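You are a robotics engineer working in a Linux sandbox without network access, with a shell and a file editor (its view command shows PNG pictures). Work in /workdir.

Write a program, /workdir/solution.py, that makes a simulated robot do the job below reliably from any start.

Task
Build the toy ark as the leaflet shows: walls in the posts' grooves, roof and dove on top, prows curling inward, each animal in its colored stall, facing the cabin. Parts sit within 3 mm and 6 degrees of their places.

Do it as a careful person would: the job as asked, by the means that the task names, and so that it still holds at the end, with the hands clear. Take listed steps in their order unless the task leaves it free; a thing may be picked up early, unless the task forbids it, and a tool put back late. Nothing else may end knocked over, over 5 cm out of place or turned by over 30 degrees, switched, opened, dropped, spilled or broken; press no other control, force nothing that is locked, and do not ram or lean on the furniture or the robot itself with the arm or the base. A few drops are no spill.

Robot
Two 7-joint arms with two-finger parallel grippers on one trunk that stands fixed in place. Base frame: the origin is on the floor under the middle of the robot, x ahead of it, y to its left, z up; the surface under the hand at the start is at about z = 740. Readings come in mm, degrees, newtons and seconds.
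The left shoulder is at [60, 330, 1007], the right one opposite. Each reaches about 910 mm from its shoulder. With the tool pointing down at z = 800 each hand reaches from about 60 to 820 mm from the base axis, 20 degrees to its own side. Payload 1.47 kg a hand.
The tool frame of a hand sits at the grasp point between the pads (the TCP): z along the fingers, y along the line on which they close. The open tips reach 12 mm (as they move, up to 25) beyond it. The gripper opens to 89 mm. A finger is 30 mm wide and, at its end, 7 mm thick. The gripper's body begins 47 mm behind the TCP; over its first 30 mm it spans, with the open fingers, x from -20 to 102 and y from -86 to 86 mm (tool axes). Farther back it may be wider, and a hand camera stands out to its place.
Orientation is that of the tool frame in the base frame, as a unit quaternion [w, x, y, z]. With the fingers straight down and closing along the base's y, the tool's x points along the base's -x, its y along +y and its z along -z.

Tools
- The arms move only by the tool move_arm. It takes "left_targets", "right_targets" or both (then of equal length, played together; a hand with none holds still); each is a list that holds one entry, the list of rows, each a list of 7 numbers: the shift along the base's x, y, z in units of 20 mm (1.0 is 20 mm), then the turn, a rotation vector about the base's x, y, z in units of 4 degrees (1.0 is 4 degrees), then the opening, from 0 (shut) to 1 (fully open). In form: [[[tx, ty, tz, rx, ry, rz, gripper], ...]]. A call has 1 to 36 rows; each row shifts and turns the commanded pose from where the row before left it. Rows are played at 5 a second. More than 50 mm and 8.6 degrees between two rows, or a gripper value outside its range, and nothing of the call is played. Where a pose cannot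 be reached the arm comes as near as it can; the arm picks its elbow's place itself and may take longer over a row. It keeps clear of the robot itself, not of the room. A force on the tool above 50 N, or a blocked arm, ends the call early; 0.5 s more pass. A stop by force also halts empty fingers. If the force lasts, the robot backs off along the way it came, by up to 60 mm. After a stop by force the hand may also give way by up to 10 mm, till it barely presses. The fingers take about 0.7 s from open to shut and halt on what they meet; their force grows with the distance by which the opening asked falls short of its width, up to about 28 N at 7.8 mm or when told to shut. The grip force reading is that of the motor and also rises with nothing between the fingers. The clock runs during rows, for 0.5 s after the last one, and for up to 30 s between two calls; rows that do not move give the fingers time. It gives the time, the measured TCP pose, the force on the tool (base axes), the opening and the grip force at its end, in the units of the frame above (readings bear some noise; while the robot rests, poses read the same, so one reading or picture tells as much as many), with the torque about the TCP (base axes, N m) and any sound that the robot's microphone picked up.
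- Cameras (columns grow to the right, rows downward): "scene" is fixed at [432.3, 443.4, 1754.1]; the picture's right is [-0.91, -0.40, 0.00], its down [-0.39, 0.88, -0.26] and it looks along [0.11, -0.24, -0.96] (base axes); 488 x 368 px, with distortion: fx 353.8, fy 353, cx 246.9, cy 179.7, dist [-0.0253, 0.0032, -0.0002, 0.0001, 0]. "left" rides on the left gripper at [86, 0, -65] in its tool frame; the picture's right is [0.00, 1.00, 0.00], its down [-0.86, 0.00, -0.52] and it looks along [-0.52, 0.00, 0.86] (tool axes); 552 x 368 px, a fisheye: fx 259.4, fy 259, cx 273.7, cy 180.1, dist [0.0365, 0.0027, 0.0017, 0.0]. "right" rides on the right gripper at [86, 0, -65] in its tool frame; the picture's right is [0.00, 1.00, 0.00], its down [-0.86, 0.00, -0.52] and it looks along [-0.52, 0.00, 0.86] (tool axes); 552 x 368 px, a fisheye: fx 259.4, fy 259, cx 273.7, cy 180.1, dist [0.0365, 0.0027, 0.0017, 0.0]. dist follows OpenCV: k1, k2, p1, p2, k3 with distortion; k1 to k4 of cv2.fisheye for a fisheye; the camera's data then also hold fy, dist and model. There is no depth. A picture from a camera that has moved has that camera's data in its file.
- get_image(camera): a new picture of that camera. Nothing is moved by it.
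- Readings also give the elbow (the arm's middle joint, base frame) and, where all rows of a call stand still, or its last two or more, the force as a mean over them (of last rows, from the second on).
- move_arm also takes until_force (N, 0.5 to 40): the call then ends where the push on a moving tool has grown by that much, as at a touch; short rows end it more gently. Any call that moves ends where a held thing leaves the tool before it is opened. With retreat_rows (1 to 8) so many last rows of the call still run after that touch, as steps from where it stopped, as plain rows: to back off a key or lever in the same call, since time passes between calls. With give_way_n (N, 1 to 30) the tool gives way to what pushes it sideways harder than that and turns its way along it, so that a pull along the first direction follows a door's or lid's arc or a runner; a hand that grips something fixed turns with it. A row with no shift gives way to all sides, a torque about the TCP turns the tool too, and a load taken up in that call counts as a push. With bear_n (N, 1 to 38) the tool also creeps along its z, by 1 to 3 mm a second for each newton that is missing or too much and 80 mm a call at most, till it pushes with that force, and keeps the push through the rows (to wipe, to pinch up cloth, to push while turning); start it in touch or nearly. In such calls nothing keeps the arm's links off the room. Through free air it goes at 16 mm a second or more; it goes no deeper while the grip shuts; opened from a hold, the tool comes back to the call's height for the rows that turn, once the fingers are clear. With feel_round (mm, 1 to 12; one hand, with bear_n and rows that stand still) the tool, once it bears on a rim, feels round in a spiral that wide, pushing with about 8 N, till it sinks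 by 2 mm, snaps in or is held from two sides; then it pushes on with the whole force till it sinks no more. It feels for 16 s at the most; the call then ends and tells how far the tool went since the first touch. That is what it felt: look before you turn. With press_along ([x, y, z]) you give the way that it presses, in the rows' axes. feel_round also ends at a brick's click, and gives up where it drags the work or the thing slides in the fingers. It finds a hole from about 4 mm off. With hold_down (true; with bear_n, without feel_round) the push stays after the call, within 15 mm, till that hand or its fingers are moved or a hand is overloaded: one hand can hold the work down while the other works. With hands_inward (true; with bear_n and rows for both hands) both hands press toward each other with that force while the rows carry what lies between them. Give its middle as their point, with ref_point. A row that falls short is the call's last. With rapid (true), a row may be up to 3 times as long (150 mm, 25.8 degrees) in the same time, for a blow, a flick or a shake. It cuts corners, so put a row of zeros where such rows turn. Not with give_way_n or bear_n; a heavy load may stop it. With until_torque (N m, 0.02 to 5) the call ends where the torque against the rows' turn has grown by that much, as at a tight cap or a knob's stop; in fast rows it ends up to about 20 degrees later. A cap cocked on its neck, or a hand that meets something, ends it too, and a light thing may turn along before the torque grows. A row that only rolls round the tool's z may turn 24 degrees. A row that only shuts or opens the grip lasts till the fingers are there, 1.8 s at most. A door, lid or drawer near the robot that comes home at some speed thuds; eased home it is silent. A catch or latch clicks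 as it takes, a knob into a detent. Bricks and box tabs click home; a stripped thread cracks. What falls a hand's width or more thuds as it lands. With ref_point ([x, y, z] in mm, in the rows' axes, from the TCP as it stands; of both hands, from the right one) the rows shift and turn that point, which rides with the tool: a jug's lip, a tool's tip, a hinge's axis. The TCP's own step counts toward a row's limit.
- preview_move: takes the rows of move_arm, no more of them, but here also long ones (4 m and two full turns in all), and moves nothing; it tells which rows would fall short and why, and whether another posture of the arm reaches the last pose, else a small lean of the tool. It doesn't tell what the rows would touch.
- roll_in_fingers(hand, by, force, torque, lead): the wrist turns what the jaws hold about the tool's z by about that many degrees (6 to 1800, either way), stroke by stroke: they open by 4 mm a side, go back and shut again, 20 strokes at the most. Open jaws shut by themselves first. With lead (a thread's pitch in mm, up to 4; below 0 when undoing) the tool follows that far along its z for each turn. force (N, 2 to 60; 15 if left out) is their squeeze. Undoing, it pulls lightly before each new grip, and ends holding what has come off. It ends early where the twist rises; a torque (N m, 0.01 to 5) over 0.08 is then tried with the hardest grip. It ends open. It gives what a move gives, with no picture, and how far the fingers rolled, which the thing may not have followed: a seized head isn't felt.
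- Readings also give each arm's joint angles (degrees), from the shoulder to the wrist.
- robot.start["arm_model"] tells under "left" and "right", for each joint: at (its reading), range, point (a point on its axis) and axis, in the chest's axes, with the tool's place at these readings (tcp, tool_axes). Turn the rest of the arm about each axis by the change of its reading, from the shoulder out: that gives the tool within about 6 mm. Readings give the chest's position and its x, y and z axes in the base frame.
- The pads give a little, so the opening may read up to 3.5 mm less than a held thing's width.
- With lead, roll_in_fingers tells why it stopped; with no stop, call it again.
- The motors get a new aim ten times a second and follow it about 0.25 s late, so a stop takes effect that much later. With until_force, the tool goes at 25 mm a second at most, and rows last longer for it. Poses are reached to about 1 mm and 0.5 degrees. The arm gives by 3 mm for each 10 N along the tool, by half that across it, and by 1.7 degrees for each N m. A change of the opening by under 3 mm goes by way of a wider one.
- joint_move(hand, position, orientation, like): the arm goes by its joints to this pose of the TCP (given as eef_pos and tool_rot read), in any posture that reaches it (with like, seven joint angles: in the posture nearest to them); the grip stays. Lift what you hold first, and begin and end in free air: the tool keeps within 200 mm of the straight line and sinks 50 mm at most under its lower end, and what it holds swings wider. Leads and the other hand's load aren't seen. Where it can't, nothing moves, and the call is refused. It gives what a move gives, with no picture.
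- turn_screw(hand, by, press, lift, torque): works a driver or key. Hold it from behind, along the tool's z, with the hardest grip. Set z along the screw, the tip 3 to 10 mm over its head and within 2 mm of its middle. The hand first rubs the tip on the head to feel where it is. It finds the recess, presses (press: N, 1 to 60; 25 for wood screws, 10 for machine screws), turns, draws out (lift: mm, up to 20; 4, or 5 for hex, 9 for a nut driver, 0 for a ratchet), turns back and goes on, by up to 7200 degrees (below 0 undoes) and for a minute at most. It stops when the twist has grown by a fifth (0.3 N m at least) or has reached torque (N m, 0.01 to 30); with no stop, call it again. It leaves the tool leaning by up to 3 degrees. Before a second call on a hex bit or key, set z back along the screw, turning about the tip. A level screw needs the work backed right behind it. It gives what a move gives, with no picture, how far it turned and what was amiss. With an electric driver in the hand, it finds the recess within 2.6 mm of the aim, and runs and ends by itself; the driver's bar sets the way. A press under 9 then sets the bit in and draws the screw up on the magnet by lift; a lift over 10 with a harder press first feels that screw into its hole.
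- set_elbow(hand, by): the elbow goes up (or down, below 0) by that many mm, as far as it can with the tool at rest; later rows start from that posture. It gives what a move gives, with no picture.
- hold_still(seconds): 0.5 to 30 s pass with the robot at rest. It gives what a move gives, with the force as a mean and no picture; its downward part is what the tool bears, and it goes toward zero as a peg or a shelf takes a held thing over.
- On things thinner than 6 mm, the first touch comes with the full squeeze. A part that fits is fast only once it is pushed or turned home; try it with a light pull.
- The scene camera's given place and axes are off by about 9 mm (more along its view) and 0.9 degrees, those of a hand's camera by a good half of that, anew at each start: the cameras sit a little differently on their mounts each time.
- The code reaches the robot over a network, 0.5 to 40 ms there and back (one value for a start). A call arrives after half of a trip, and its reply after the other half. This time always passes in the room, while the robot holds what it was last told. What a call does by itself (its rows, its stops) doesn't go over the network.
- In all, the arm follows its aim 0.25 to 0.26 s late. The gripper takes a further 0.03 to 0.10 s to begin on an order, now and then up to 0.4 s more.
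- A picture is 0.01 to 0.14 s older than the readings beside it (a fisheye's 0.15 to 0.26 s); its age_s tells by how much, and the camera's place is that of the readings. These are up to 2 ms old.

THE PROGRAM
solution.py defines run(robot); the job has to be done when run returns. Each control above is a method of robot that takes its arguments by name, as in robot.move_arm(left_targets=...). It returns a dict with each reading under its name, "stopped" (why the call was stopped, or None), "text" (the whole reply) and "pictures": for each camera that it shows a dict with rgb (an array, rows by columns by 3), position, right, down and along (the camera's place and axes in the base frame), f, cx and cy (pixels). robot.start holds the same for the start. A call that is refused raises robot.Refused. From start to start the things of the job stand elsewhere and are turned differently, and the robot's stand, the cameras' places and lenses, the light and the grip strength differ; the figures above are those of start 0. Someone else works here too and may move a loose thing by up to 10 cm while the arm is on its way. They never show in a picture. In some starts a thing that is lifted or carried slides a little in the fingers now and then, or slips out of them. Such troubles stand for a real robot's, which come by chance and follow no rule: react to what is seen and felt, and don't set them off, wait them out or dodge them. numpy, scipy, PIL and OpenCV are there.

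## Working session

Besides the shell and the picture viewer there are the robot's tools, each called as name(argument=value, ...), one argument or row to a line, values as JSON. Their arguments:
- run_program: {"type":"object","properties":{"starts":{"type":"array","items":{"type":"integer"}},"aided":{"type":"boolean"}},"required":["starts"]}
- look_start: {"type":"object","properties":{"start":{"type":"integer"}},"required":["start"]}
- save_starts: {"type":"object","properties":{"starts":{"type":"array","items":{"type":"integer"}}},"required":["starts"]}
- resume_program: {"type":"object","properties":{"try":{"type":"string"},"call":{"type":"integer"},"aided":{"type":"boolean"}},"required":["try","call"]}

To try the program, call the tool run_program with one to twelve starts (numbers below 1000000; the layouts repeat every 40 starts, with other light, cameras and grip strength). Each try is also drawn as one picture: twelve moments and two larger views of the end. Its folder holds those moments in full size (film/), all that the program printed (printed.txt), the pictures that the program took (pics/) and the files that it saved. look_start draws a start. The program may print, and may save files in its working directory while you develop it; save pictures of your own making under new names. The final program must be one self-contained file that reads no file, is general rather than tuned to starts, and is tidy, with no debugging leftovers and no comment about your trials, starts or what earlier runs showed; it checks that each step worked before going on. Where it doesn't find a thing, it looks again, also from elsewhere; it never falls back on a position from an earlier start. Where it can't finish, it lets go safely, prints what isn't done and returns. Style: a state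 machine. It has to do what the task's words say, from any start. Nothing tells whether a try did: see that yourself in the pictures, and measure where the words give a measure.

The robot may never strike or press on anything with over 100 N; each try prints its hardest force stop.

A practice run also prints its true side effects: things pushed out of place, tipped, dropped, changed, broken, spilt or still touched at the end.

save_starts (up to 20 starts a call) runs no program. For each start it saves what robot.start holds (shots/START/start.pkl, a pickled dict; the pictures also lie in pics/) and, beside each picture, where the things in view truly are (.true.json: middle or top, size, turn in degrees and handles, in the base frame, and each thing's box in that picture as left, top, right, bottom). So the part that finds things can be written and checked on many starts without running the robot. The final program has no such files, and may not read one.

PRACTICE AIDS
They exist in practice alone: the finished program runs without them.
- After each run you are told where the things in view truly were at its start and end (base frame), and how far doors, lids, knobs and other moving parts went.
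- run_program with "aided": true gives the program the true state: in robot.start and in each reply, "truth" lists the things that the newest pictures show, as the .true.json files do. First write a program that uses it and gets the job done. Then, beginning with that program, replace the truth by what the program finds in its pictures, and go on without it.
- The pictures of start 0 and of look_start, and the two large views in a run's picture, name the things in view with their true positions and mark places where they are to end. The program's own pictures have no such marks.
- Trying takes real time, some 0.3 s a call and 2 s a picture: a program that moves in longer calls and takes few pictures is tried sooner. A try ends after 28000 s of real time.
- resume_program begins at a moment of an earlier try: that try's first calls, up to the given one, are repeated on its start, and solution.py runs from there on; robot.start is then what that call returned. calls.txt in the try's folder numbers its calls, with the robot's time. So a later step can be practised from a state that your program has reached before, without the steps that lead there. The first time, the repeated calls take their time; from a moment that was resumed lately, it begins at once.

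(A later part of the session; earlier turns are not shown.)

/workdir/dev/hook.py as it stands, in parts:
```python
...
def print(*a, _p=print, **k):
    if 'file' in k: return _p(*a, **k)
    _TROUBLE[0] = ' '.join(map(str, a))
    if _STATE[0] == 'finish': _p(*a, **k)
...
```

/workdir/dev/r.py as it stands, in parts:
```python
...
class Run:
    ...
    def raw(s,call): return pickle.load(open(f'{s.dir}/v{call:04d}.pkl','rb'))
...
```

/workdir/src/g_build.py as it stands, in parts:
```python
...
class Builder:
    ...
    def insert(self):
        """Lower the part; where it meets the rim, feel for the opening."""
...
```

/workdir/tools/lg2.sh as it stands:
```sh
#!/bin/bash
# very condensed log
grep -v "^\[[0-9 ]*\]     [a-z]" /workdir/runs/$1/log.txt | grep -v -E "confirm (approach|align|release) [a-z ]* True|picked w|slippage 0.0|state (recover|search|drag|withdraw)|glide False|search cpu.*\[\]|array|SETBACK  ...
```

```bash
cd /workdir; tools/lg2.sh 026_start60 150 | grep -v "^\[[0-9 ]*\] [a-z ]* \[.*yaw" | tail -75
```

```text
[0 0] state survey
[78 107] survey cpu 35 missing []
[78 107] ===== left hull [721.6 168.6 740.] yaw -89.7  cost 0.9 lean 14 PULL tool [144. -47. 67.]
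[102 168] FOUND hull [714.1 167.4 740.] yaw -94.1  1.81 False TRUE [-0.1 -0.4 -0.] yaw 0 tilt 0 mine tilt 0
[102 168] ===== left hull [714.1 167.4 740.] yaw -94.1  cost 0.9 lean 14 PULL tool [-144. -47. 67.]
[125 202] FOUND hull [700.8 169.1 740.] yaw -86.6  1.83 False TRUE [0.2 -0.1 -0.] yaw -0 tilt 0 mine tilt 0
[125 202] ===== left hull [700.8 169.1 740.] yaw -86.6  cost 0.9 lean 14 PULL tool [144. -47. 67.]
[148 237] FOUND hull [694.5 167.7 740.] yaw -90.3  1.83 False TRUE [-0.5 0.3 -0.] yaw 0 tilt 0 mine tilt 0
[148 237] ===== left post [478.5 546.1 740.] yaw -89.3  cost 1.6 lean 12 12 -> [730. 113. 780.]  tool [-0. -2. 76.]
[158 261] REFUSED joint_move it found no way there; nothing moved
[174 288] ===== left post [618.7 360.4 740.] yaw 118.6  cost 1.4 lean 0 0 -> [730. 223. 780.]  tool [-2. -0. 73.]
[198 328] ===== left post [627.6 469.8 740.] yaw 9.2  cost 1.2 lean 0 0 -> [659. 223. 780.]  tool [-0. 1. 73.]
[224 370] ===== left post [501.4 481.9 740.] yaw 33.3  cost 1.2 lean 0 0 -> [658. 113. 780.]  tool [-0. 1. 73.]
[250 413] ===== left window wall [724.6 521.6 746.1] yaw 0.3  cost 1.8 lean 12 12 -> [730. 167. 794.]  tool [-3. -0. 60.]
[278 458] ===== left door wall [724.9 446.5 746.] yaw -0.1 up [-0. -0.01 1.] cost 0.9 lean 1 0 -> [658. 168. 794.]  tool [-0. -0. 58.]
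[301 499] ===== left end wall [725.2 407.6 746.] yaw -0.0  cost 1.0 lean 0 0 -> [694. 113. 794.]  tool [-0. -0. 58.]
[325 544] ===== left end wall [724.7 483.7 746.] yaw 0.1  cost 0.9 lean 0 0 -> [694. 223. 794.]  tool [-0. -0. 58.]
[349 593] ===== left elephant [597.7 525.2 740.] yaw 178.9  cost 1.6 lean 12 12 -> [715. 71. 788.]  tool [-3. -0. 47.]
[375 639] state measure
[392 658] measured [-1.92 -0.07 -2.05 0.06 3. 0.03] vs injected mine tilt 9 cpu 0.7
[406 680] ===== left elephant [584.9 33.6 740.] yaw -34.6  cost 0.8 lean 0 0 -> [673. 71. 788.]  tool [-6. -0. 44.]
[421 714] slippage -2.5 TRUE [42.6 -0.4 -65.5] yaw 0 tilt 0
[421 714] state measure
[438 732] measured [1.31 -0.02 -4.06 -0.16 -2.41 0.01] vs injected mine tilt 3 cpu 0.5
[452 755] ===== left giraffe [533.6 421.8 740.] yaw 70.9  cost 1.2 lean 0 0 -> [716. 263. 788.]  tool [-11. -0. 48.]
[479 806] state measure
[511 848] ===== left giraffe [541.8 142.8 740.] yaw 47.6  cost 1.7 lean 12 12 -> [675. 264. 788.]  tool [-14. -0. 51.]
[535 892] ===== left lion [528.7 236.9 740.] yaw -41.9  cost 2.3 lean 12 12 -> [714. 24. 788.]  tool [10. -0. 44.]
[560 936] ===== left lion [539.1 -55.8 740.] yaw -29.6  cost 1.1 lean 0 0 -> [673. 24. 788.]  tool [0. -0. 42.]
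[585 977] ===== left sheep [499.3 360.5 740.] yaw -8.8  cost 1.0 lean 0 0 -> [718. 311. 788.]  tool [-6. -0. 41.]
[611 1023] ===== left sheep [536.9 -130.8 740.] yaw -166.1  cost 1.4 lean 0 0 -> [676. 312. 788.]  tool [-0. -0. 43.]
[635 1060] ===== right prow [537.2 -195.4 746.1] yaw -89.5  cost 1.6 lean 12 12 -> [693. -14. 780.]  tool [10. -0. 58.]
[661 1105] ===== left prow [653.2 -195.3 746.1] yaw -90.0  cost 5.0 lean 36 36 -> [698. 350. 780.]  tool [-2. -0. 70.]
[677 1136] align hull False 0.20 [0. -0. 0. -0. -0. 0.] TRUE [-11.5 41.3 -0.] yaw 3 tilt 0
[677 1136] SETBACK in align align: the hull is not seen where it was
[693 1153] FOUND hull [683.9 208.8 740.] yaw -87.8  1.06 False TRUE [0.1 0.2 -0.] yaw -0 tilt 0 mine tilt 0
[713 1190] state measure
[738 1228] state measure
[766 1268] ===== left prow [653.5 -198.7 746.1] yaw -89.7 up [-0.01 0.01 1.] cost 5.1 lean 36 36 -> [678. 390. 780.]  tool [-2. -0. 70.]
[790 1309] state measure
[822 1351] ===== right roof [783.1 -145.9 740.] yaw 66.9  cost 10.7 lean 12 12 -> [560. -40. 740.] STOP  tool [-45. 0. 65.]
[834 1376] REFUSED joint_move it found no way there; nothing moved
[834 1376] REFUSED joint_move it found no way there; nothing moved
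[847 1402] ===== left roof [559.5 -39.9 740.] yaw -0.1  cost 1.8 lean 0 0 -> [684. 209. 858.]  tool [-0. 0. 62.]
[872 1445] ===== left dove [501. -266. 740.] yaw -174.8  cost 3.1 lean 24 25 -> [684. 209. 894.]  tool [5. -0. 51.]
[895 1482] state inspect
[935 1538] inspect hull True 1.65 [0.09 0.38 -0. 0. 0. 0.01] TRUE [-0.2 -0.3 -0.] yaw -0 tilt 0
[935 1538] EXAMINE post [650. 153.1 782.9] yaw -178.8 up [-0.01 -0.01 1.] TRUE [0.3 0.3 -2.9] yaw 1 tilt 0 mine tilt 1
[935 1538] EXAMINE door wall [648.8 209.1 797.1] yaw -88.9 up [-0.02 -0.02 1.] TRUE [-0. 0.7 -2.5] yaw 1 tilt 0 mine tilt 2
[935 1538] EXAMINE giraffe [702.6 307. 788.7] yaw -87.9 up [-0.23 -0.01 0.97] TRUE [-0.4 -0.4 -0.6] yaw -0 tilt 14 mine tilt 13
[935 1538] ===== left giraffe [702.6 307. 788.7] yaw -87.9 up [-0.23 -0.01 0.97] cost 13.8 lean 38 36 -> [519. 0. 740.] STOP  tool [-20. -0. 62.]
[947 1579] REFUSED joint_move it found no way there; nothing moved
[947 1579] REFUSED joint_move it found no way there; nothing moved
[961 1608] ===== left elephant [667.4 113. 787.5] yaw 92.9 up [-0.01 -0.01 1.] cost 6.5 lean 13 12 -> [614. -45. 740.] STOP  tool [-3. -0. 48.]
[985 1666] ===== left giraffe [660.3 305.4 787.5] yaw -88.3 up [-0.01 0. 1.] cost 7.3 lean 1 0 -> [519. 95. 740.] STOP  tool [-5. -0. 60.]
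[995 1703] END ['door wall', 'elephant', 'giraffe', 'giraffe'] cpu 156 MB 210 setbacks 1
```

```bash
cd /workdir; cat src/c_vision.py
```

```text
# ------------------------------------------------------------------ pictures

# Each paint beside the table's, in log colour: red against green, blue against both, the slant and the two
# spreads of its cloud, and its darkest and brightest shade.
PAINTS = np.array([
    (-0.005, 0.005, 0.0, 0.018, 0.028, -0.8, 0.3),
    (0.255, -0.32, -0.43, 0.02, 0.055, -0.9, 0.35),
    (0.40, -0.45, -0.5, 0.06, 0.14, -2.0, -0.2),
    (0.168, -0.213, -0.46, 0.02, 0.07, -1.0, 0.45),
    (0.89, -0.41, -0.9, 0.08, 0.09, -1.3, -0.1),
    (0.66, -0.98, -0.32, 0.05, 0.18, -1.2, -0.05),
    (0.28, -1.14, -0.08, 0.04, 0.22, -1.2, 0.1),
    (0.026, 0.125, 0.0, 0.024, 0.035, -1.05, 0.15),
    (0.09, 0.015, 0.0, 0.022, 0.045, -0.6, 0.55),
    (-0.22, -0.305, 0.35, 0.06, 0.09, -1.9, -0.45),
    (-0.33, 0.5, -1.07, 0.05, 0.16, -1.2, -0.3)])
TINTS = np.array([(1, -1, 0), (-0.5, -0.5, 1), (1 / 3, 1 / 3, 1 / 3)], "f4")


class Camera:
    """A hand camera's mount, and how it renders the toy's paints."""

    def __init__(self):
        self.mount = NOMINAL_MOUNT
        self.evidence = self.burnt_out = None

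    def learn_colours(self, samples):
        """From pixels that are mostly table, rate every colour for each paint: 1 is it, -1 is the table."""
        logs = np.log(samples + 8.0)
        tints = logs @ TINTS.T
        unclipped = tints[samples.max(1) <= max(248, np.percentile(samples.max(1), 5)), :2]
        tint = np.percentile(unclipped, [25, 60], axis=0).diagonal()
        for radius in (0.1, 0.05, 0.03):
            near = length(unclipped - tint) < radius
            tint = np.median(unclipped[near], 0) if near.any() else tint
        table = np.linalg.solve(TINTS, [*tint, 0])
        table += np.median(logs[(length(tints[:, :2] - tint) < 0.06) | (samples.min(1) > 215), 2]) - table[2]
        colours = np.indices((64, 64, 64), "f4").reshape(3, -1).T * 4 + 1.5
        logs, clipped = (np.log(colours + 8) - table).astype("f4"), colours > 248
        grain = 1.6 / (colours.mean(1) + 8)
        likeness = []
        for red, blue, slant, narrow, wide, darkest, brightest in PAINTS.astype("f4"):
            paint = np.linalg.solve(TINTS, [red, blue, 0]).astype("f4")
            shade = (((logs - paint) * ~clipped).sum(1) + 0.01 * brightest) / ((~clipped).sum(1) + 0.01)
            a, b, shade = TINTS @ np.where(clipped, np.maximum(logs, paint + shade[:, None]), logs).T
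            far = (a - red - slant * (b - blue)) ** 2 / (narrow ** 2 + grain ** 2)
            far += (b - blue) ** 2 / (wide ** 2 + grain ** 2) + ((shade - shade.clip(darkest, brightest)) / 0.12) ** 2
            likeness.append(1 / (1 + (far / 6) ** 2))
        self.evidence = np.array([like - likeness[TABLE] for like in likeness], "f2")
        self.evidence[TABLE] = likeness[TABLE] - np.max(likeness[1:], 0) * ~clipped.any(1)
        self.burnt_out = likeness[TABLE] * likeness[WHITE] * clipped.any(1)


# How free a thing is, in mm along and in degrees about the base's axes.
ON_LEVEL, IN_SLOT, ADRIFT = (4, 4, 0.01, 0.01, 0.01, 6), (1, 1, 0.2, 2, 2, 1), (3, 3, 2, 5, 5, 5)


class Thing:
    """Its pose is None while it is missing; with an anchor (a hand, the hull, the roof) it rides along with that."""

    def __init__(self, name, pose=None, play=ON_LEVEL):
        self.name, self.model, self.offset, self.play = name, MODELS[name], pose, play
        self.anchor = self.job = self.last_seen = None
        self.moves = 0

    @property
    def pose(self):
        if self.anchor is None:
            return self.offset
        return None if self.anchor.pose is None else self.anchor.pose @ self.offset

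    @pose.setter
    def pose(self, pose):
        self.offset = inverse(self.anchor.pose) @ pose if self.anchor else pose

    def attach(self, anchor):
        pose, self.anchor = self.pose, anchor
        self.pose = pose

    def lose(self):
        self.last_seen = self.middle
        self.offset = self.anchor = self.job = None

    @property
    def middle(self):
        return carry(self.pose, self.model.middle)


class Body(NamedTuple):
    """Something that only hides other things."""
    model: Solid
    pose: np.ndarray


class View:
    """A picture from a hand's fisheye camera, with the place that it was taken from."""

    def __init__(self, picture, tool, width, camera):
        self.rgb = np.ascontiguousarray(picture["rgb"], "u1")
        self.focal = np.array([picture["f"], picture["fy"]])
        self.centre = np.array([picture["cx"], picture["cy"]])
        self.lens = np.r_[picture["dist"][3::-1], 1]
        self.size = np.array(self.rgb.shape[1::-1])
        self.tool, self.hand, self.camera = tool, hand_solid(round(width), False), camera

    @property
    def pose(self):
        return self.tool @ self.camera.mount

    @property
    def eye(self):
        return self.pose[:3, 3]

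    def project(self, points):
        pose = self.pose
        local = (points - pose[:3, 3]) @ pose[:3, :3]
        radius = np.hypot(local[..., 0], local[..., 1]) + 1e-9
        angle = np.arctan2(radius, local[..., 2])
        bent = angle * np.polyval(self.lens, angle * angle)
        return local[..., :2] * (bent / radius)[..., None] * self.focal + self.centre

    def inside(self, pixels):
        framed = np.abs(pixels - self.size / 2) < self.size / 2 - 4
        return framed[..., 0] & framed[..., 1] & (length(pixels - self.centre) < 280)

    def shows(self, points, things, slack=1.0):
        """Which points lie in the picture with neither the hand nor one of the things before them."""
        seen, eye = self.inside(self.project(points)), self.eye
        rays, ranges = unit(points[seen] - eye), self.hand.cast(self.tool, eye, unit(points[seen] - eye))
        for thing in things:
            ranges = np.minimum(ranges, thing.model.cast(thing.pose, eye, rays))
        seen[seen] = ranges >= length(points[seen] - eye) - slack
        return seen

    @cached_property
    def codes(self):
        return (cv2.GaussianBlur(self.rgb, (3, 3), 0.5) // 4).astype("i4") @ np.array([4096, 64, 1], "i4")

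    def code_at(self, pixels):
        column, row = np.moveaxis(np.clip(pixels + 0.5, 0, self.size - 1).astype(int), -1, 0)
        return self.codes[row, column]

    def evidence(self, pixels, paints):
        return self.camera.evidence[paints, self.code_at(pixels)].astype("f4")

    def agreement(self, pixels, paints):
        """As the evidence, but a burnt-out pixel, which may be table or a light paint, gives half the benefit."""
        codes = self.code_at(pixels)
        return self.camera.evidence[paints, codes] + self.camera.burnt_out[codes] / 2

    def colours(self, pixels):
        pixels = pixels.astype("f4")
        return cv2.remap(self.rgb, pixels[..., 0], pixels[..., 1], cv2.INTER_CUBIC).astype("f4")


def scan_edges(view, thing, others, steps):
    """For each edge sample that ought to show: point, normal, pixels per mm, and the colours at steps across it."""
    model, pose, eye = thing.model, thing.pose, view.eye
    points = carry(pose, model.edges[:, 0])
    along, first, second = (model.edges[:, 1:] @ pose[:3, :3].T).transpose(1, 0, 2)
    rays = unit(points - eye)
    facing = np.minimum(dot(first, rays), dot(second, rays)) < -0.05
    index = np.flatnonzero(facing & (np.abs(dot(along, rays)) < 0.97))
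    index = index[view.shows(points[index], [thing, *others], 0.6)]
    points, normals = points[index], unit(np.cross(along[index], rays[index]))
    pixels = view.project(points)
    across = view.project(points + normals) - pixels
    lines = pixels[:, None] + steps[:, None] * unit(across)[:, None]
    return points, normals, length(across), view.colours(lines) if len(index) else np.zeros((0, len(steps), 3))


def contrast(thing, views, others):
    """How many more of the thing's edge samples lie on a step of colour than do not; those that coincide count once."""
    total = 0.0
    for view in views:
        points, _, _, profiles = scan_edges(view, thing, others, np.arange(-1.5, 2))
        pixels = view.project(points)
        crowds = (length(pixels[:, None] - pixels) < 2.5).sum(1)
        total += np.clip(length(profiles[:, 2:] - profiles[:, :-2]).max(1) / 12 - 1, -1, 1) @ (1 / crowds)
    return total


def slippage(part, view):
    """How far above or below its supposed pose a held part shows, if clearly so."""
    heights = np.arange(-16, 16.1, 0.5)
    scores = np.array([contrast(Thing(part.name, shift(height * Z) @ part.pose), [view], []) for height in heights])
    height = heights[np.argmax(scores - 8 * (np.abs(heights) > 1.5))]
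    return height if abs(height) > 1.5 else 0.0


def match_edges(view, thing, others, span):
    """Look for the thing's edges within span pixels of where its pose puts them.

    Gives rows of point, normal, offset along the normal in mm and pixels per mm, and the number of edge
    samples that ought to show.
    """
    steps = np.arange(-span - 1.5, span + 1.6, 0.5)
    points, normals, scale, profile = scan_edges(view, thing, others, steps)
    slope = length(profile[:, 2:] - profile[:, :-2])
    left, peak, right = slope[:, 1:-3], slope[:, 2:-2], slope[:, 3:-1]
    merit = np.minimum(peak, 40) * ((peak >= left) & (peak > right) & (peak > 5)) / (1 + (steps[3:-3] / span) ** 2)
    rows, best = np.arange(len(points)), merit.argmax(1)
    left, peak, right = left[rows, best], peak[rows, best], right[rows, best]
    offset = steps[3:-3][best] + 0.25 * (left - right) / (left - 2 * peak + right - 1e-6)
    found = merit[rows, best] > 0
    return np.c_[points, normals, offset / scale, scale][found], len(points)


def solve(jacobian, offsets, spread, drift, noise):
    """Robust linear least squares in pixels, with a prior of the given spread about zero drift."""
    step = np.zeros(len(spread))
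    for softness in (3, 2, 1.4, 1, 1):
        weights = 1 / (1 + ((offsets - jacobian @ step) / (softness * noise)) ** 2) ** 2
        weighted = jacobian.T * weights / (2 * noise) ** 2
        information = weighted @ jacobian + np.diag(1 / spread ** 2)
        step = np.linalg.solve(information, weighted @ offsets - drift / spread ** 2)
    return step


def levers(matches, frame):
    """Pixels that each matched edge moves per mm along, and per degree about, the frame's axes."""
    points, normals = matches[:, :3] - frame[:3, 3], matches[:, 3:6]
    return np.c_[normals @ frame[:3, :3], np.radians(np.cross(points, normals)) @ frame[:3, :3]] * matches[:, 7:]


def nudge(step):
    return shift(step[:3]) @ turn(step[3:])


FINE, COARSE = (4, 2.5, 1.5, 1.5), (10, 8, 6, 4, 2.5, 1.5, 1.5)


def refine(thing, views, others, spread, frame=None, spans=FINE):
    """Fit the thing's pose to its edges; spread says how free it is along and about the frame's axes.

    Gives the share of its edges that were found, and their number.
    """
    frame = shift(thing.pose[:3, 3]) if frame is None else frame
    spread, drift = np.array(spread, float), np.zeros(6)
    for span in spans:
        found = [match_edges(view, thing, others, span) for view in views]
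        matches = np.vstack([rows for rows, _ in found])
        jacobian, offsets = levers(matches, frame), matches[:, 6] * matches[:, 7]
        step = solve(jacobian, offsets, spread, drift, 0.4 * span)
        thing.pose = frame @ nudge(step) @ inverse(frame) @ thing.pose
        drift += step
    expected = max(sum(count for _, count in found), 1)
    return (np.abs(offsets - jacobian @ step) < 0.7).sum() / expected, expected


def calibrate(hull, views, others, spans):
    """Fit the hull's pose and the mounts of the hand cameras together to the edges of the deck."""
    cameras = list({id(view.camera): view.camera for view in views}.values())
    spread = np.r_[20, 20, 3, 0.02, 0.02, 5, np.tile([8, 8, 12, 1, 1, 1], len(cameras))]
    drift = np.zeros(len(spread))
    for span in spans:
        frame, jacobians, offsets, expected = shift(hull.pose[:3, 3]), [], [], 0
        for view in views:
            matches, count = match_edges(view, hull, others, span)
            jacobian = np.zeros((len(matches), len(spread)))
            column = 6 + 6 * cameras.index(view.camera)
            jacobian[:, :6], jacobian[:, column:column + 6] = levers(matches, frame), -levers(matches, view.pose)
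            jacobians.append(jacobian)
            offsets.append(matches[:, 6] * matches[:, 7])
            expected += count
        jacobian, offsets = np.vstack(jacobians), np.concatenate(offsets)
        step = solve(jacobian, offsets, spread, drift, 0.4 * span)
        hull.pose = frame @ nudge(step[:6]) @ inverse(frame) @ hull.pose
        for camera, change in zip(cameras, step[6:].reshape(-1, 6)):
            camera.mount = camera.mount @ nudge(change)
        drift += step
    return (np.abs(offsets - jacobian @ step) < 0.7).sum() / max(expected, 1)


def support(model, poses, views):
    """For each pose, how far the pictures show the model's paints where it puts them (1) or bare table (-1)."""
    probes, paints, weights = model.probes
    points = probes[:, 0] @ poses[:, :3, :3].transpose(0, 2, 1) + poses[:, None, :3, 3]
    normals = probes[:, 1] @ poses[:, :3, :3].transpose(0, 2, 1)
    total, mass = np.zeros(len(poses)), np.full(len(poses), 1e-6)
    for view in views:
        pixels = view.project(points)
        weight = np.maximum(dot(normals, unit(view.eye - points)), 0) * weights * view.inside(pixels)
        total += (weight * view.agreement(pixels, paints)).sum(1)
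        mass += weight.sum(1)
    return total / mass


def likeness(thing, views, others):
    """How far the views show the thing's paints on it and not around it, and the share of it that they show."""
    model, (probes, paints, weights) = thing.model, thing.model.probes
    points, normals = carry(thing.pose, probes[:, 0]), probes[:, 1] @ thing.pose[:3, :3].T
    halo = carry(thing.pose, model.edges[::3, 0] + 3 * unit(model.edges[::3, 2] + model.edges[::3, 3]))
    total, mass, whole, spill = 0.0, 1e-6, 1e-6, [0.0]
    for view in views:
        weight = np.maximum(dot(normals, unit(view.eye - points)), 0) * weights
        seen = weight > 0
        seen[seen] = view.shows(points[seen], [thing, *others])
        total += weight[seen] @ view.agreement(view.project(points[seen]), paints[seen])
        mass, whole = mass + weight[seen].sum(), whole + weight.sum()
        bare = view.shows(halo, [thing, *others], -np.inf)
        spill.extend(view.evidence(view.project(halo[bare]), model.paint).clip(0))
    return total / mass - np.mean(spill), mass / whole


def moved(pose, pivot, steps):
    """The pose after each step of x, y and yaw about an upright through the pivot."""
    steps = np.array(steps, float)
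    moves = np.tile(np.eye(4), (len(steps), 1, 1))
    moves[:, :3, :3] = Rotation.from_euler("z", steps[:, 2:], degrees=True).as_matrix()
    moves[:, :3, 3] = pivot - moves[:, :3, :3] @ pivot + steps * [1, 1, 0]
    return moves @ pose


def climb(model, pose, views, stride, swing, rounds=5):
    """Slide and turn a pose on its level towards the best support."""
    pattern = np.array(list(itertools.product((0, -1, 1), repeat=3))) * [stride, stride, swing]
    for _ in range(rounds):
        poses = moved(pose, carry(pose, model.middle), pattern)
        scores = support(model, poses, views)
        pose, pattern = poses[scores.argmax()], pattern * 0.65
    return scores.max(), pose


def guesses(model, rests, seed, views):
    """Likely poses of the model resting about the seed, as pairs of support and pose, the best first."""
    stride, found = model.radius / 7, []
    for rest in rests:
        for quarter in range(0, 360, 90):
            steps = itertools.product((-stride, 0, stride), (-stride, 0, stride), range(quarter, quarter + 90, 15))
            poses = moved(shift(seed) @ rest, seed, list(steps))
            scores = support(model, poses, views)
            found.append((scores.max(), poses[scores.argmax()]))
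    found.sort(key=lambda guess: -guess[0])
    found = [climb(model, pose, views, 0.6 * stride, 7) for score, pose in found[:2 + 2 * len(rests)]
             if score > max(found[0][0] - 0.2, 0.05)]
    found.sort(key=lambda guess: -guess[0])
    return [guess for guess in found[:1 + len(rests) // 2] if guess[0] > found[0][0] - 0.1]


def tumble(model, pose, views, spread, climbers=12):
    """Shake a pose, by the spread along and about the axes, towards the best support; gives pairs, the best first."""
    random, poses, spread = np.random.default_rng(0), pose[None], np.array(spread, float)
    for count, size in [(1600, spread)] + [(40, np.minimum(spread, 30) * 0.7 ** power) for power in range(2, 8)]:
        tried, steps = np.repeat(poses, count, 0), random.normal(size=(len(poses) * count, 6)) * size
        steps[::count] = 0
        middles = tried[:, :3, :3] @ model.middle + tried[:, :3, 3] + steps[:, :3]
        tried[:, :3, :3] = Rotation.from_rotvec(steps[:, 3:], True).as_matrix() @ tried[:, :3, :3]
        tried[:, :3, 3] = middles - tried[:, :3, :3] @ model.middle
        scores = support(model, tried, views)
        best = np.argsort(-scores)[:climbers] if len(poses) == 1 else \
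            scores.reshape(-1, count).argmax(1) + count * np.arange(climbers)
        poses = tried[best]
    return sorted(zip(scores[best], poses), key=lambda guess: -guess[0])


def distinct(model, found, count):
    """The first few of the rated poses that differ from one another."""
    kept = []
    for _, pose in found:
        if all(length(carry(pose - other, model.corners)).max() > 8 for other in kept):
            kept.append(pose)
    return kept[:count]


def best_fit(name, poses, views, others, spread):
    """Fit each pose to the edges; gives the share of edges found for the best one, and that one."""
    trials = [Thing(name, pose, spread) for pose in poses]
    fits = [refine(trial, views, others, spread, shift(trial.middle)) for trial in trials]
    best = np.argmax([(share - 0.5) * count for share, count in fits])
    return fits[best][0], trials[best]


def fit_in_hand(part, views, width, square):
    """The pose of a held part in the tool frame, from views that are given in that frame."""
    loose = 0.01 if square else 1
    found = tumble(part.model, part.offset, views, (8, loose, 10, 6 * loose, 16, 6 * loose))
    share, best = best_fit(part.name, [part.offset, *distinct(part.model, found, 4)], views,
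                           [Body(hand_solid(round(width)), np.eye(4))], (4, 0.4 + loose, 4, 0.2 + 4 * loose, 6, 0.2 + 4 * loose))
    return best.pose if share > 0.45 else part.offset


def best_views(views, middle, radius, others, count):
    """The nearest views that show most of a ball about the middle."""
    points = middle + np.array([(0, 0, 0), (1, 0, 0), (-1, 0, 0), (0, 1, 0), (0, -1, 0), (0, 0, 0.5)]) * radius / 2
    rated = [(view.shows(points, others, radius / 2).mean(), view) for view in views]
    rated = [(length(view.eye - middle) / seen ** 2, view) for seen, view in rated if seen > 0.45]
    return [view for _, view in sorted(rated, key=lambda pair: pair[0])[:count]]


class Layer:
    """A level grid over the work area, and where each picture shows its cells clear of all known things."""

    STEP, CORNER, SHAPE = 5.0, np.array([380.0, -560.0]), (128, 240)

    def __init__(self, views, height, known):
        cells = self.cells()
        self.points, self.seen = np.c_[cells, np.full(len(cells), height)], []
        for view in views:
            index = np.flatnonzero(length(self.points - view.eye) < 560)
            index = index[view.shows(self.points[index], known, -np.inf)]
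            weights = (250 / length(self.points[index] - view.eye)) ** 2
            self.seen.append((view, index, view.project(self.points[index]), weights))

    @classmethod
    def cells(cls):
        return np.indices(cls.SHAPE).reshape(2, -1).T * cls.STEP + cls.CORNER

    def average(self, reading):
        total, mass = np.zeros(len(self.points)), np.full(len(self.points), 0.15)
        for view, index, pixels, weights in self.seen:
            total[index] += weights * reading(view, pixels)
            mass[index] += weights
        return (total / mass).reshape(self.SHAPE)

    def evidence(self, paint):
        return self.average(lambda view, pixels: view.evidence(pixels, paint))

    def peaks(self, paint, size, allowed):
        """The allowed cells where the paint makes a blob of about this size, the clearest first."""
        evidence = self.evidence(paint).clip(-0.3)
        near, around = (cv2.GaussianBlur(evidence, (0, 0), size * share / self.STEP) for share in (0.2, 0.7))
        score = near - around.clip(0)
        index = np.flatnonzero((score >= cv2.dilate(score, np.ones((5, 5)))) & (score > 0.03) & allowed)
        return self.points[index[np.argsort(-score.flat[index])]]
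```

```bash
cd /workdir; cat dev/r.py | head -60; cat > /tmp/tr.py <<'E'
import sys; sys.path.insert(0,'/workdir/dev')
from r import *
R=Run(sys.argv[1]); lo,hi=int(sys.argv[2]),int(sys.argv[3]); names=sys.argv[4:]
for c in R.calls:
    if lo<=c<=hi:
        d=R.raw(c); print(c,d['state'],d['side'],[(x['name'][-8:],np.round(x['centre']).astype(int).tolist(),round(x['yaw']),x['tilt']) for x in d['truth'] or [] if any(n in x['name'] for n in names)])
E
python /tmp/tr.py 026_start60 470 900 giraffe hull | cut -c1-220
```

```text
# offline access to a run's pickles
import os,sys
os.environ["OMP_NUM_THREADS"]=os.environ["OPENBLAS_NUM_THREADS"]="1"
exec(open('/workdir/dev/h.py').read())
_h=open('/workdir/dev/hook.py').read()
exec(_h[_h.index('def dpose'):_h.index('class Spy')]); exec(_h[_h.index('def _ref'):_h.index('_step = ')])
class _R:
    Refused=RuntimeError
class Run:
    def __init__(s,name):
        s.dir=f'/workdir/runs/{name}'; s.st=pickle.load(open(s.dir+'/static.pkl','rb')); r=_R(); r.start=s.st['start']
        s.b=Builder(r); s.S=s.b.scene
        for a,e in zip(s.b.arms,s.st['ev']): setev(a.camera,e)
        s.S.tabletop,s.S.bare=s.st['top'],s.st['bare']
        s.calls=sorted(int(f[-8:-4]) for f in glob.glob(s.dir+'/v*.pkl'))
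    def raw(s,call): return pickle.load(open(f'{s.dir}/v{call:04d}.pkl','rb'))
    def view(s,call,load=True):
        d=s.raw(call)
        if load: restore(s.b,d['snap'])
        arm=s.b.arms[d['side']=='right']
        v=View(dict(rgb=cv2.imdecode(d['rgb'],1),f=d['f'][0],fy=d['f'][1],cx=d['c'][0],cy=d['c'][1],dist=list(d['lens'][3::-1])),d['tool'],d['w'],arm.camera)
        v.state,v.truth,v.call,v.arm=d['state'],d['truth'],call,arm; return v
    def state(s,call,name=''):
        fn=max(glob.glob(f'{s.dir}/s{call:04d}_{name}*'),key=os.path.getmtime); n,snap=pickle.load(open(fn,'rb')); restore(s.b,snap); return n
    def each(s,state):
        for c in s.calls:
            if s.raw(c)['state']==state: yield s.view(c)
def true_of(v,thing):
    c=[t for t in map(truth_thing,v.truth or []) if t and t.name==thing.name]
    c=[t for t in c if length(t.middle-thing.middle)<25]
    return min(c,key=lambda t:length(t.middle-thing.middle)) if c else None
487 measure right [('ark hull', [695, 168, 767], -90, 0), (' giraffe', [503, 89, 983], 125, 2)]
491 measure right [('ark hull', [695, 168, 767], -90, 0), (' giraffe', [499, 82, 984], 170, 2)]
495 measure right [('ark hull', [695, 168, 767], -90, 0), (' giraffe', [501, 73, 984], -145, 2)]
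501 align left [('ark hull', [695, 168, 767], -90, 0), (' giraffe', [717, 261, 892], -90, 0)]
511 release left [('ark hull', [695, 168, 767], -91, 0), (' giraffe', [717, 262, 827], -91, 0)]
517 approach left [('ark hull', [695, 168, 767], -91, 0), (' giraffe', [717, 262, 827], -91, 0), (' giraffe', [542, 144, 780], 48, 0)]
526 align left [('ark hull', [695, 168, 767], -91, 0), (' giraffe', [717, 262, 827], -91, 0), (' giraffe', [675, 263, 893], -91, 0)]
535 release left [('ark hull', [695, 168, 767], -91, 0), (' giraffe', [717, 262, 827], -91, 0)]
541 approach left [('ark hull', [695, 168, 767], -91, 0), (' giraffe', [717, 262, 827], -91, 0), (' giraffe', [675, 263, 827], -91, 0)]
550 align left [('ark hull', [695, 168, 767], -91, 0), (' giraffe', [717, 262, 827], -91, 0)]
560 release left [('ark hull', [695, 168, 767], -91, 0), (' giraffe', [717, 262, 827], -91, 0)]
566 approach left [('ark hull', [695, 168, 767], -91, 0), (' giraffe', [717, 262, 827], -91, 0), (' giraffe', [675, 263, 827], -91, 0)]
575 align left [('ark hull', [695, 168, 767], -91, 0), (' giraffe', [717, 262, 827], -91, 0)]
585 release left [('ark hull', [695, 168, 767], -91, 0), (' giraffe', [717, 262, 827], -91, 0)]
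591 approach left [('ark hull', [695, 168, 767], -91, 0), (' giraffe', [717, 262, 827], -91, 0)]
600 align left [('ark hull', [695, 168, 767], -91, 0), (' giraffe', [717, 262, 827], -91, 0)]
611 release left [('ark hull', [695, 168, 767], -91, 0), (' giraffe', [718, 262, 827], -91, 0)]
617 approach left [('ark hull', [695, 168, 767], -91, 0), (' giraffe', [718, 262, 827], -91, 0)]
626 align left [('ark hull', [695, 168, 767], -91, 0), (' giraffe', [718, 262, 827], -91, 0)]
635 release left [('ark hull', [695, 168, 767], -91, 0), (' giraffe', [718, 262, 827], -91, 0)]
642 approach right [('ark hull', [695, 168, 767], -91, 0), (' giraffe', [718, 262, 827], -91, 0)]
651 align right [('ark hull', [695, 168, 767], -91, 0), (' giraffe', [718, 262, 827], -91, 0)]
661 release right [('ark hull', [695, 168, 767], -91, 0), (' giraffe', [718, 262, 827], -91, 0)]
668 approach left [('ark hull', [695, 168, 767], -91, 0), (' giraffe', [676, 264, 827], -91, 0)]
677 align left [('ark hull', [684, 209, 767], -88, 0), (' giraffe', [693, 305, 827], -88, 13)]
684 search left [('ark hull', [684, 209, 767], -88, 0), (' giraffe', [693, 305, 827], -88, 13)]
687 search left [('ark hull', [684, 209, 767], -88, 0), (' giraffe', [693, 305, 827], -88, 13)]
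690 search left [('ark hull', [684, 209, 767], -88, 0), (' giraffe', [660, 303, 827], -88, 0)]
693 search left [('ark hull', [684, 209, 767], -88, 0), (' giraffe', [693, 305, 827], -88, 13)]
697 align left [('ark hull', [684, 209, 767], -88, 0), (' giraffe', [693, 305, 827], -88, 13), (' giraffe', [660, 303, 827], -88, 0)]
721 measure right [('ark hull', [684, 209, 767], -88, 0), (' giraffe', [693, 305, 827], -88, 14), (' giraffe', [660, 303, 827], -88, 0)]
725 measure right [('ark hull', [684, 209, 767], -88, 0), (' giraffe', [693, 305, 827], -88, 14), (' giraffe', [660, 303, 827], -88, 0)]
729 measure right [('ark hull', [684, 209, 767], -88, 0), (' giraffe', [693, 305, 827], -88, 14), (' giraffe', [660, 303, 827], -88, 0)]
735 align left [('ark hull', [684, 209, 767], -88, 0), (' giraffe', [693, 305, 827], -88, 14), (' giraffe', [660, 303, 827], -88, 0)]
746 measure right [('ark hull', [684, 209, 767], -88, 0), (' giraffe', [693, 305, 827], -88, 14), (' giraffe', [660, 303, 827], -88, 0)]
750 measure right [('ark hull', [684, 209, 767], -88, 0), (' giraffe', [693, 305, 827], -88, 14), (' giraffe', [660, 303, 827], -88, 0)]
754 measure right [('ark hull', [684, 209, 767], -88, 0), (' giraffe', [693, 305, 827], -88, 14), (' giraffe', [660, 303, 827], -88, 0)]
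760 align left [('ark hull', [684, 209, 767], -88, 0), (' giraffe', [693, 305, 827], -88, 14), (' giraffe', [660, 303, 827], -88, 0)]
766 release left [('ark hull', [684, 209, 767], -88, 0), (' giraffe', [693, 305, 827], -88, 14), (' giraffe', [660, 303, 827], -88, 0)]
772 approach left [('ark hull', [684, 209, 767], -88, 0), (' giraffe', [693, 305, 827], -88, 14), (' giraffe', [660, 303, 827], -88, 0)]
781 align left [('ark hull', [684, 209, 767], -88, 0), (' giraffe', [693, 305, 827], -88, 14), (' giraffe', [660, 303, 827], -88, 0)]
798 measure right [('ark hull', [684, 209, 767], -88, 0), (' giraffe', [693, 305, 827], -88, 14), (' giraffe', [660, 303, 827], -88, 0)]
802 measure right [('ark hull', [684, 209, 767], -88, 0), (' giraffe', [693, 305, 827], -88, 14), (' giraffe', [660, 303, 827], -88, 0)]
806 measure right [('ark hull', [684, 209, 767], -88, 0), (' giraffe', [693, 305, 827], -88, 14), (' giraffe', [660, 303, 827], -88, 0)]
812 align left [('ark hull', [684, 209, 767], -88, 0), (' giraffe', [693, 305, 827], -88, 14), (' giraffe', [660, 303, 827], -88, 0)]
822 release left [('ark hull', [684, 209, 767], -88, 0), (' giraffe', [693, 305, 827], -88, 14)]
829 approach right [('ark hull', [684, 209, 767], -88, 0), (' giraffe', [693, 305, 827], -88, 14)]
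839 align right [('ark hull', [684, 209, 767], -88, 0), (' giraffe', [693, 305, 827], -88, 14)]
847 release right [('ark hull', [684, 209, 767], -88, 0), (' giraffe', [693, 305, 827], -88, 14)]
854 approach left [('ark hull', [684, 209, 767], -88, 0), (' giraffe', [693, 305, 827], -88, 14)]
863 align left [('ark hull', [684, 209, 767], -88, 0), (' giraffe', [693, 305, 827], -88, 14)]
872 release left [('ark hull', [684, 209, 767], -88, 0), (' giraffe', [693, 305, 827], -88, 14)]
877 approach left [('ark hull', [684, 209, 767], -88, 0), (' giraffe', [693, 305, 827], -88, 14)]
885 align left [('ark hull', [684, 209, 767], -88, 0), (' giraffe', [693, 305, 827], -88, 14)]
895 release left [('ark hull', [684, 209, 767], -88, 0), (' giraffe', [693, 305, 827], -88, 14)]
899 inspect left [('ark hull', [684, 209, 767], -88, 0), (' giraffe', [693, 305, 827], -88, 14)]
```

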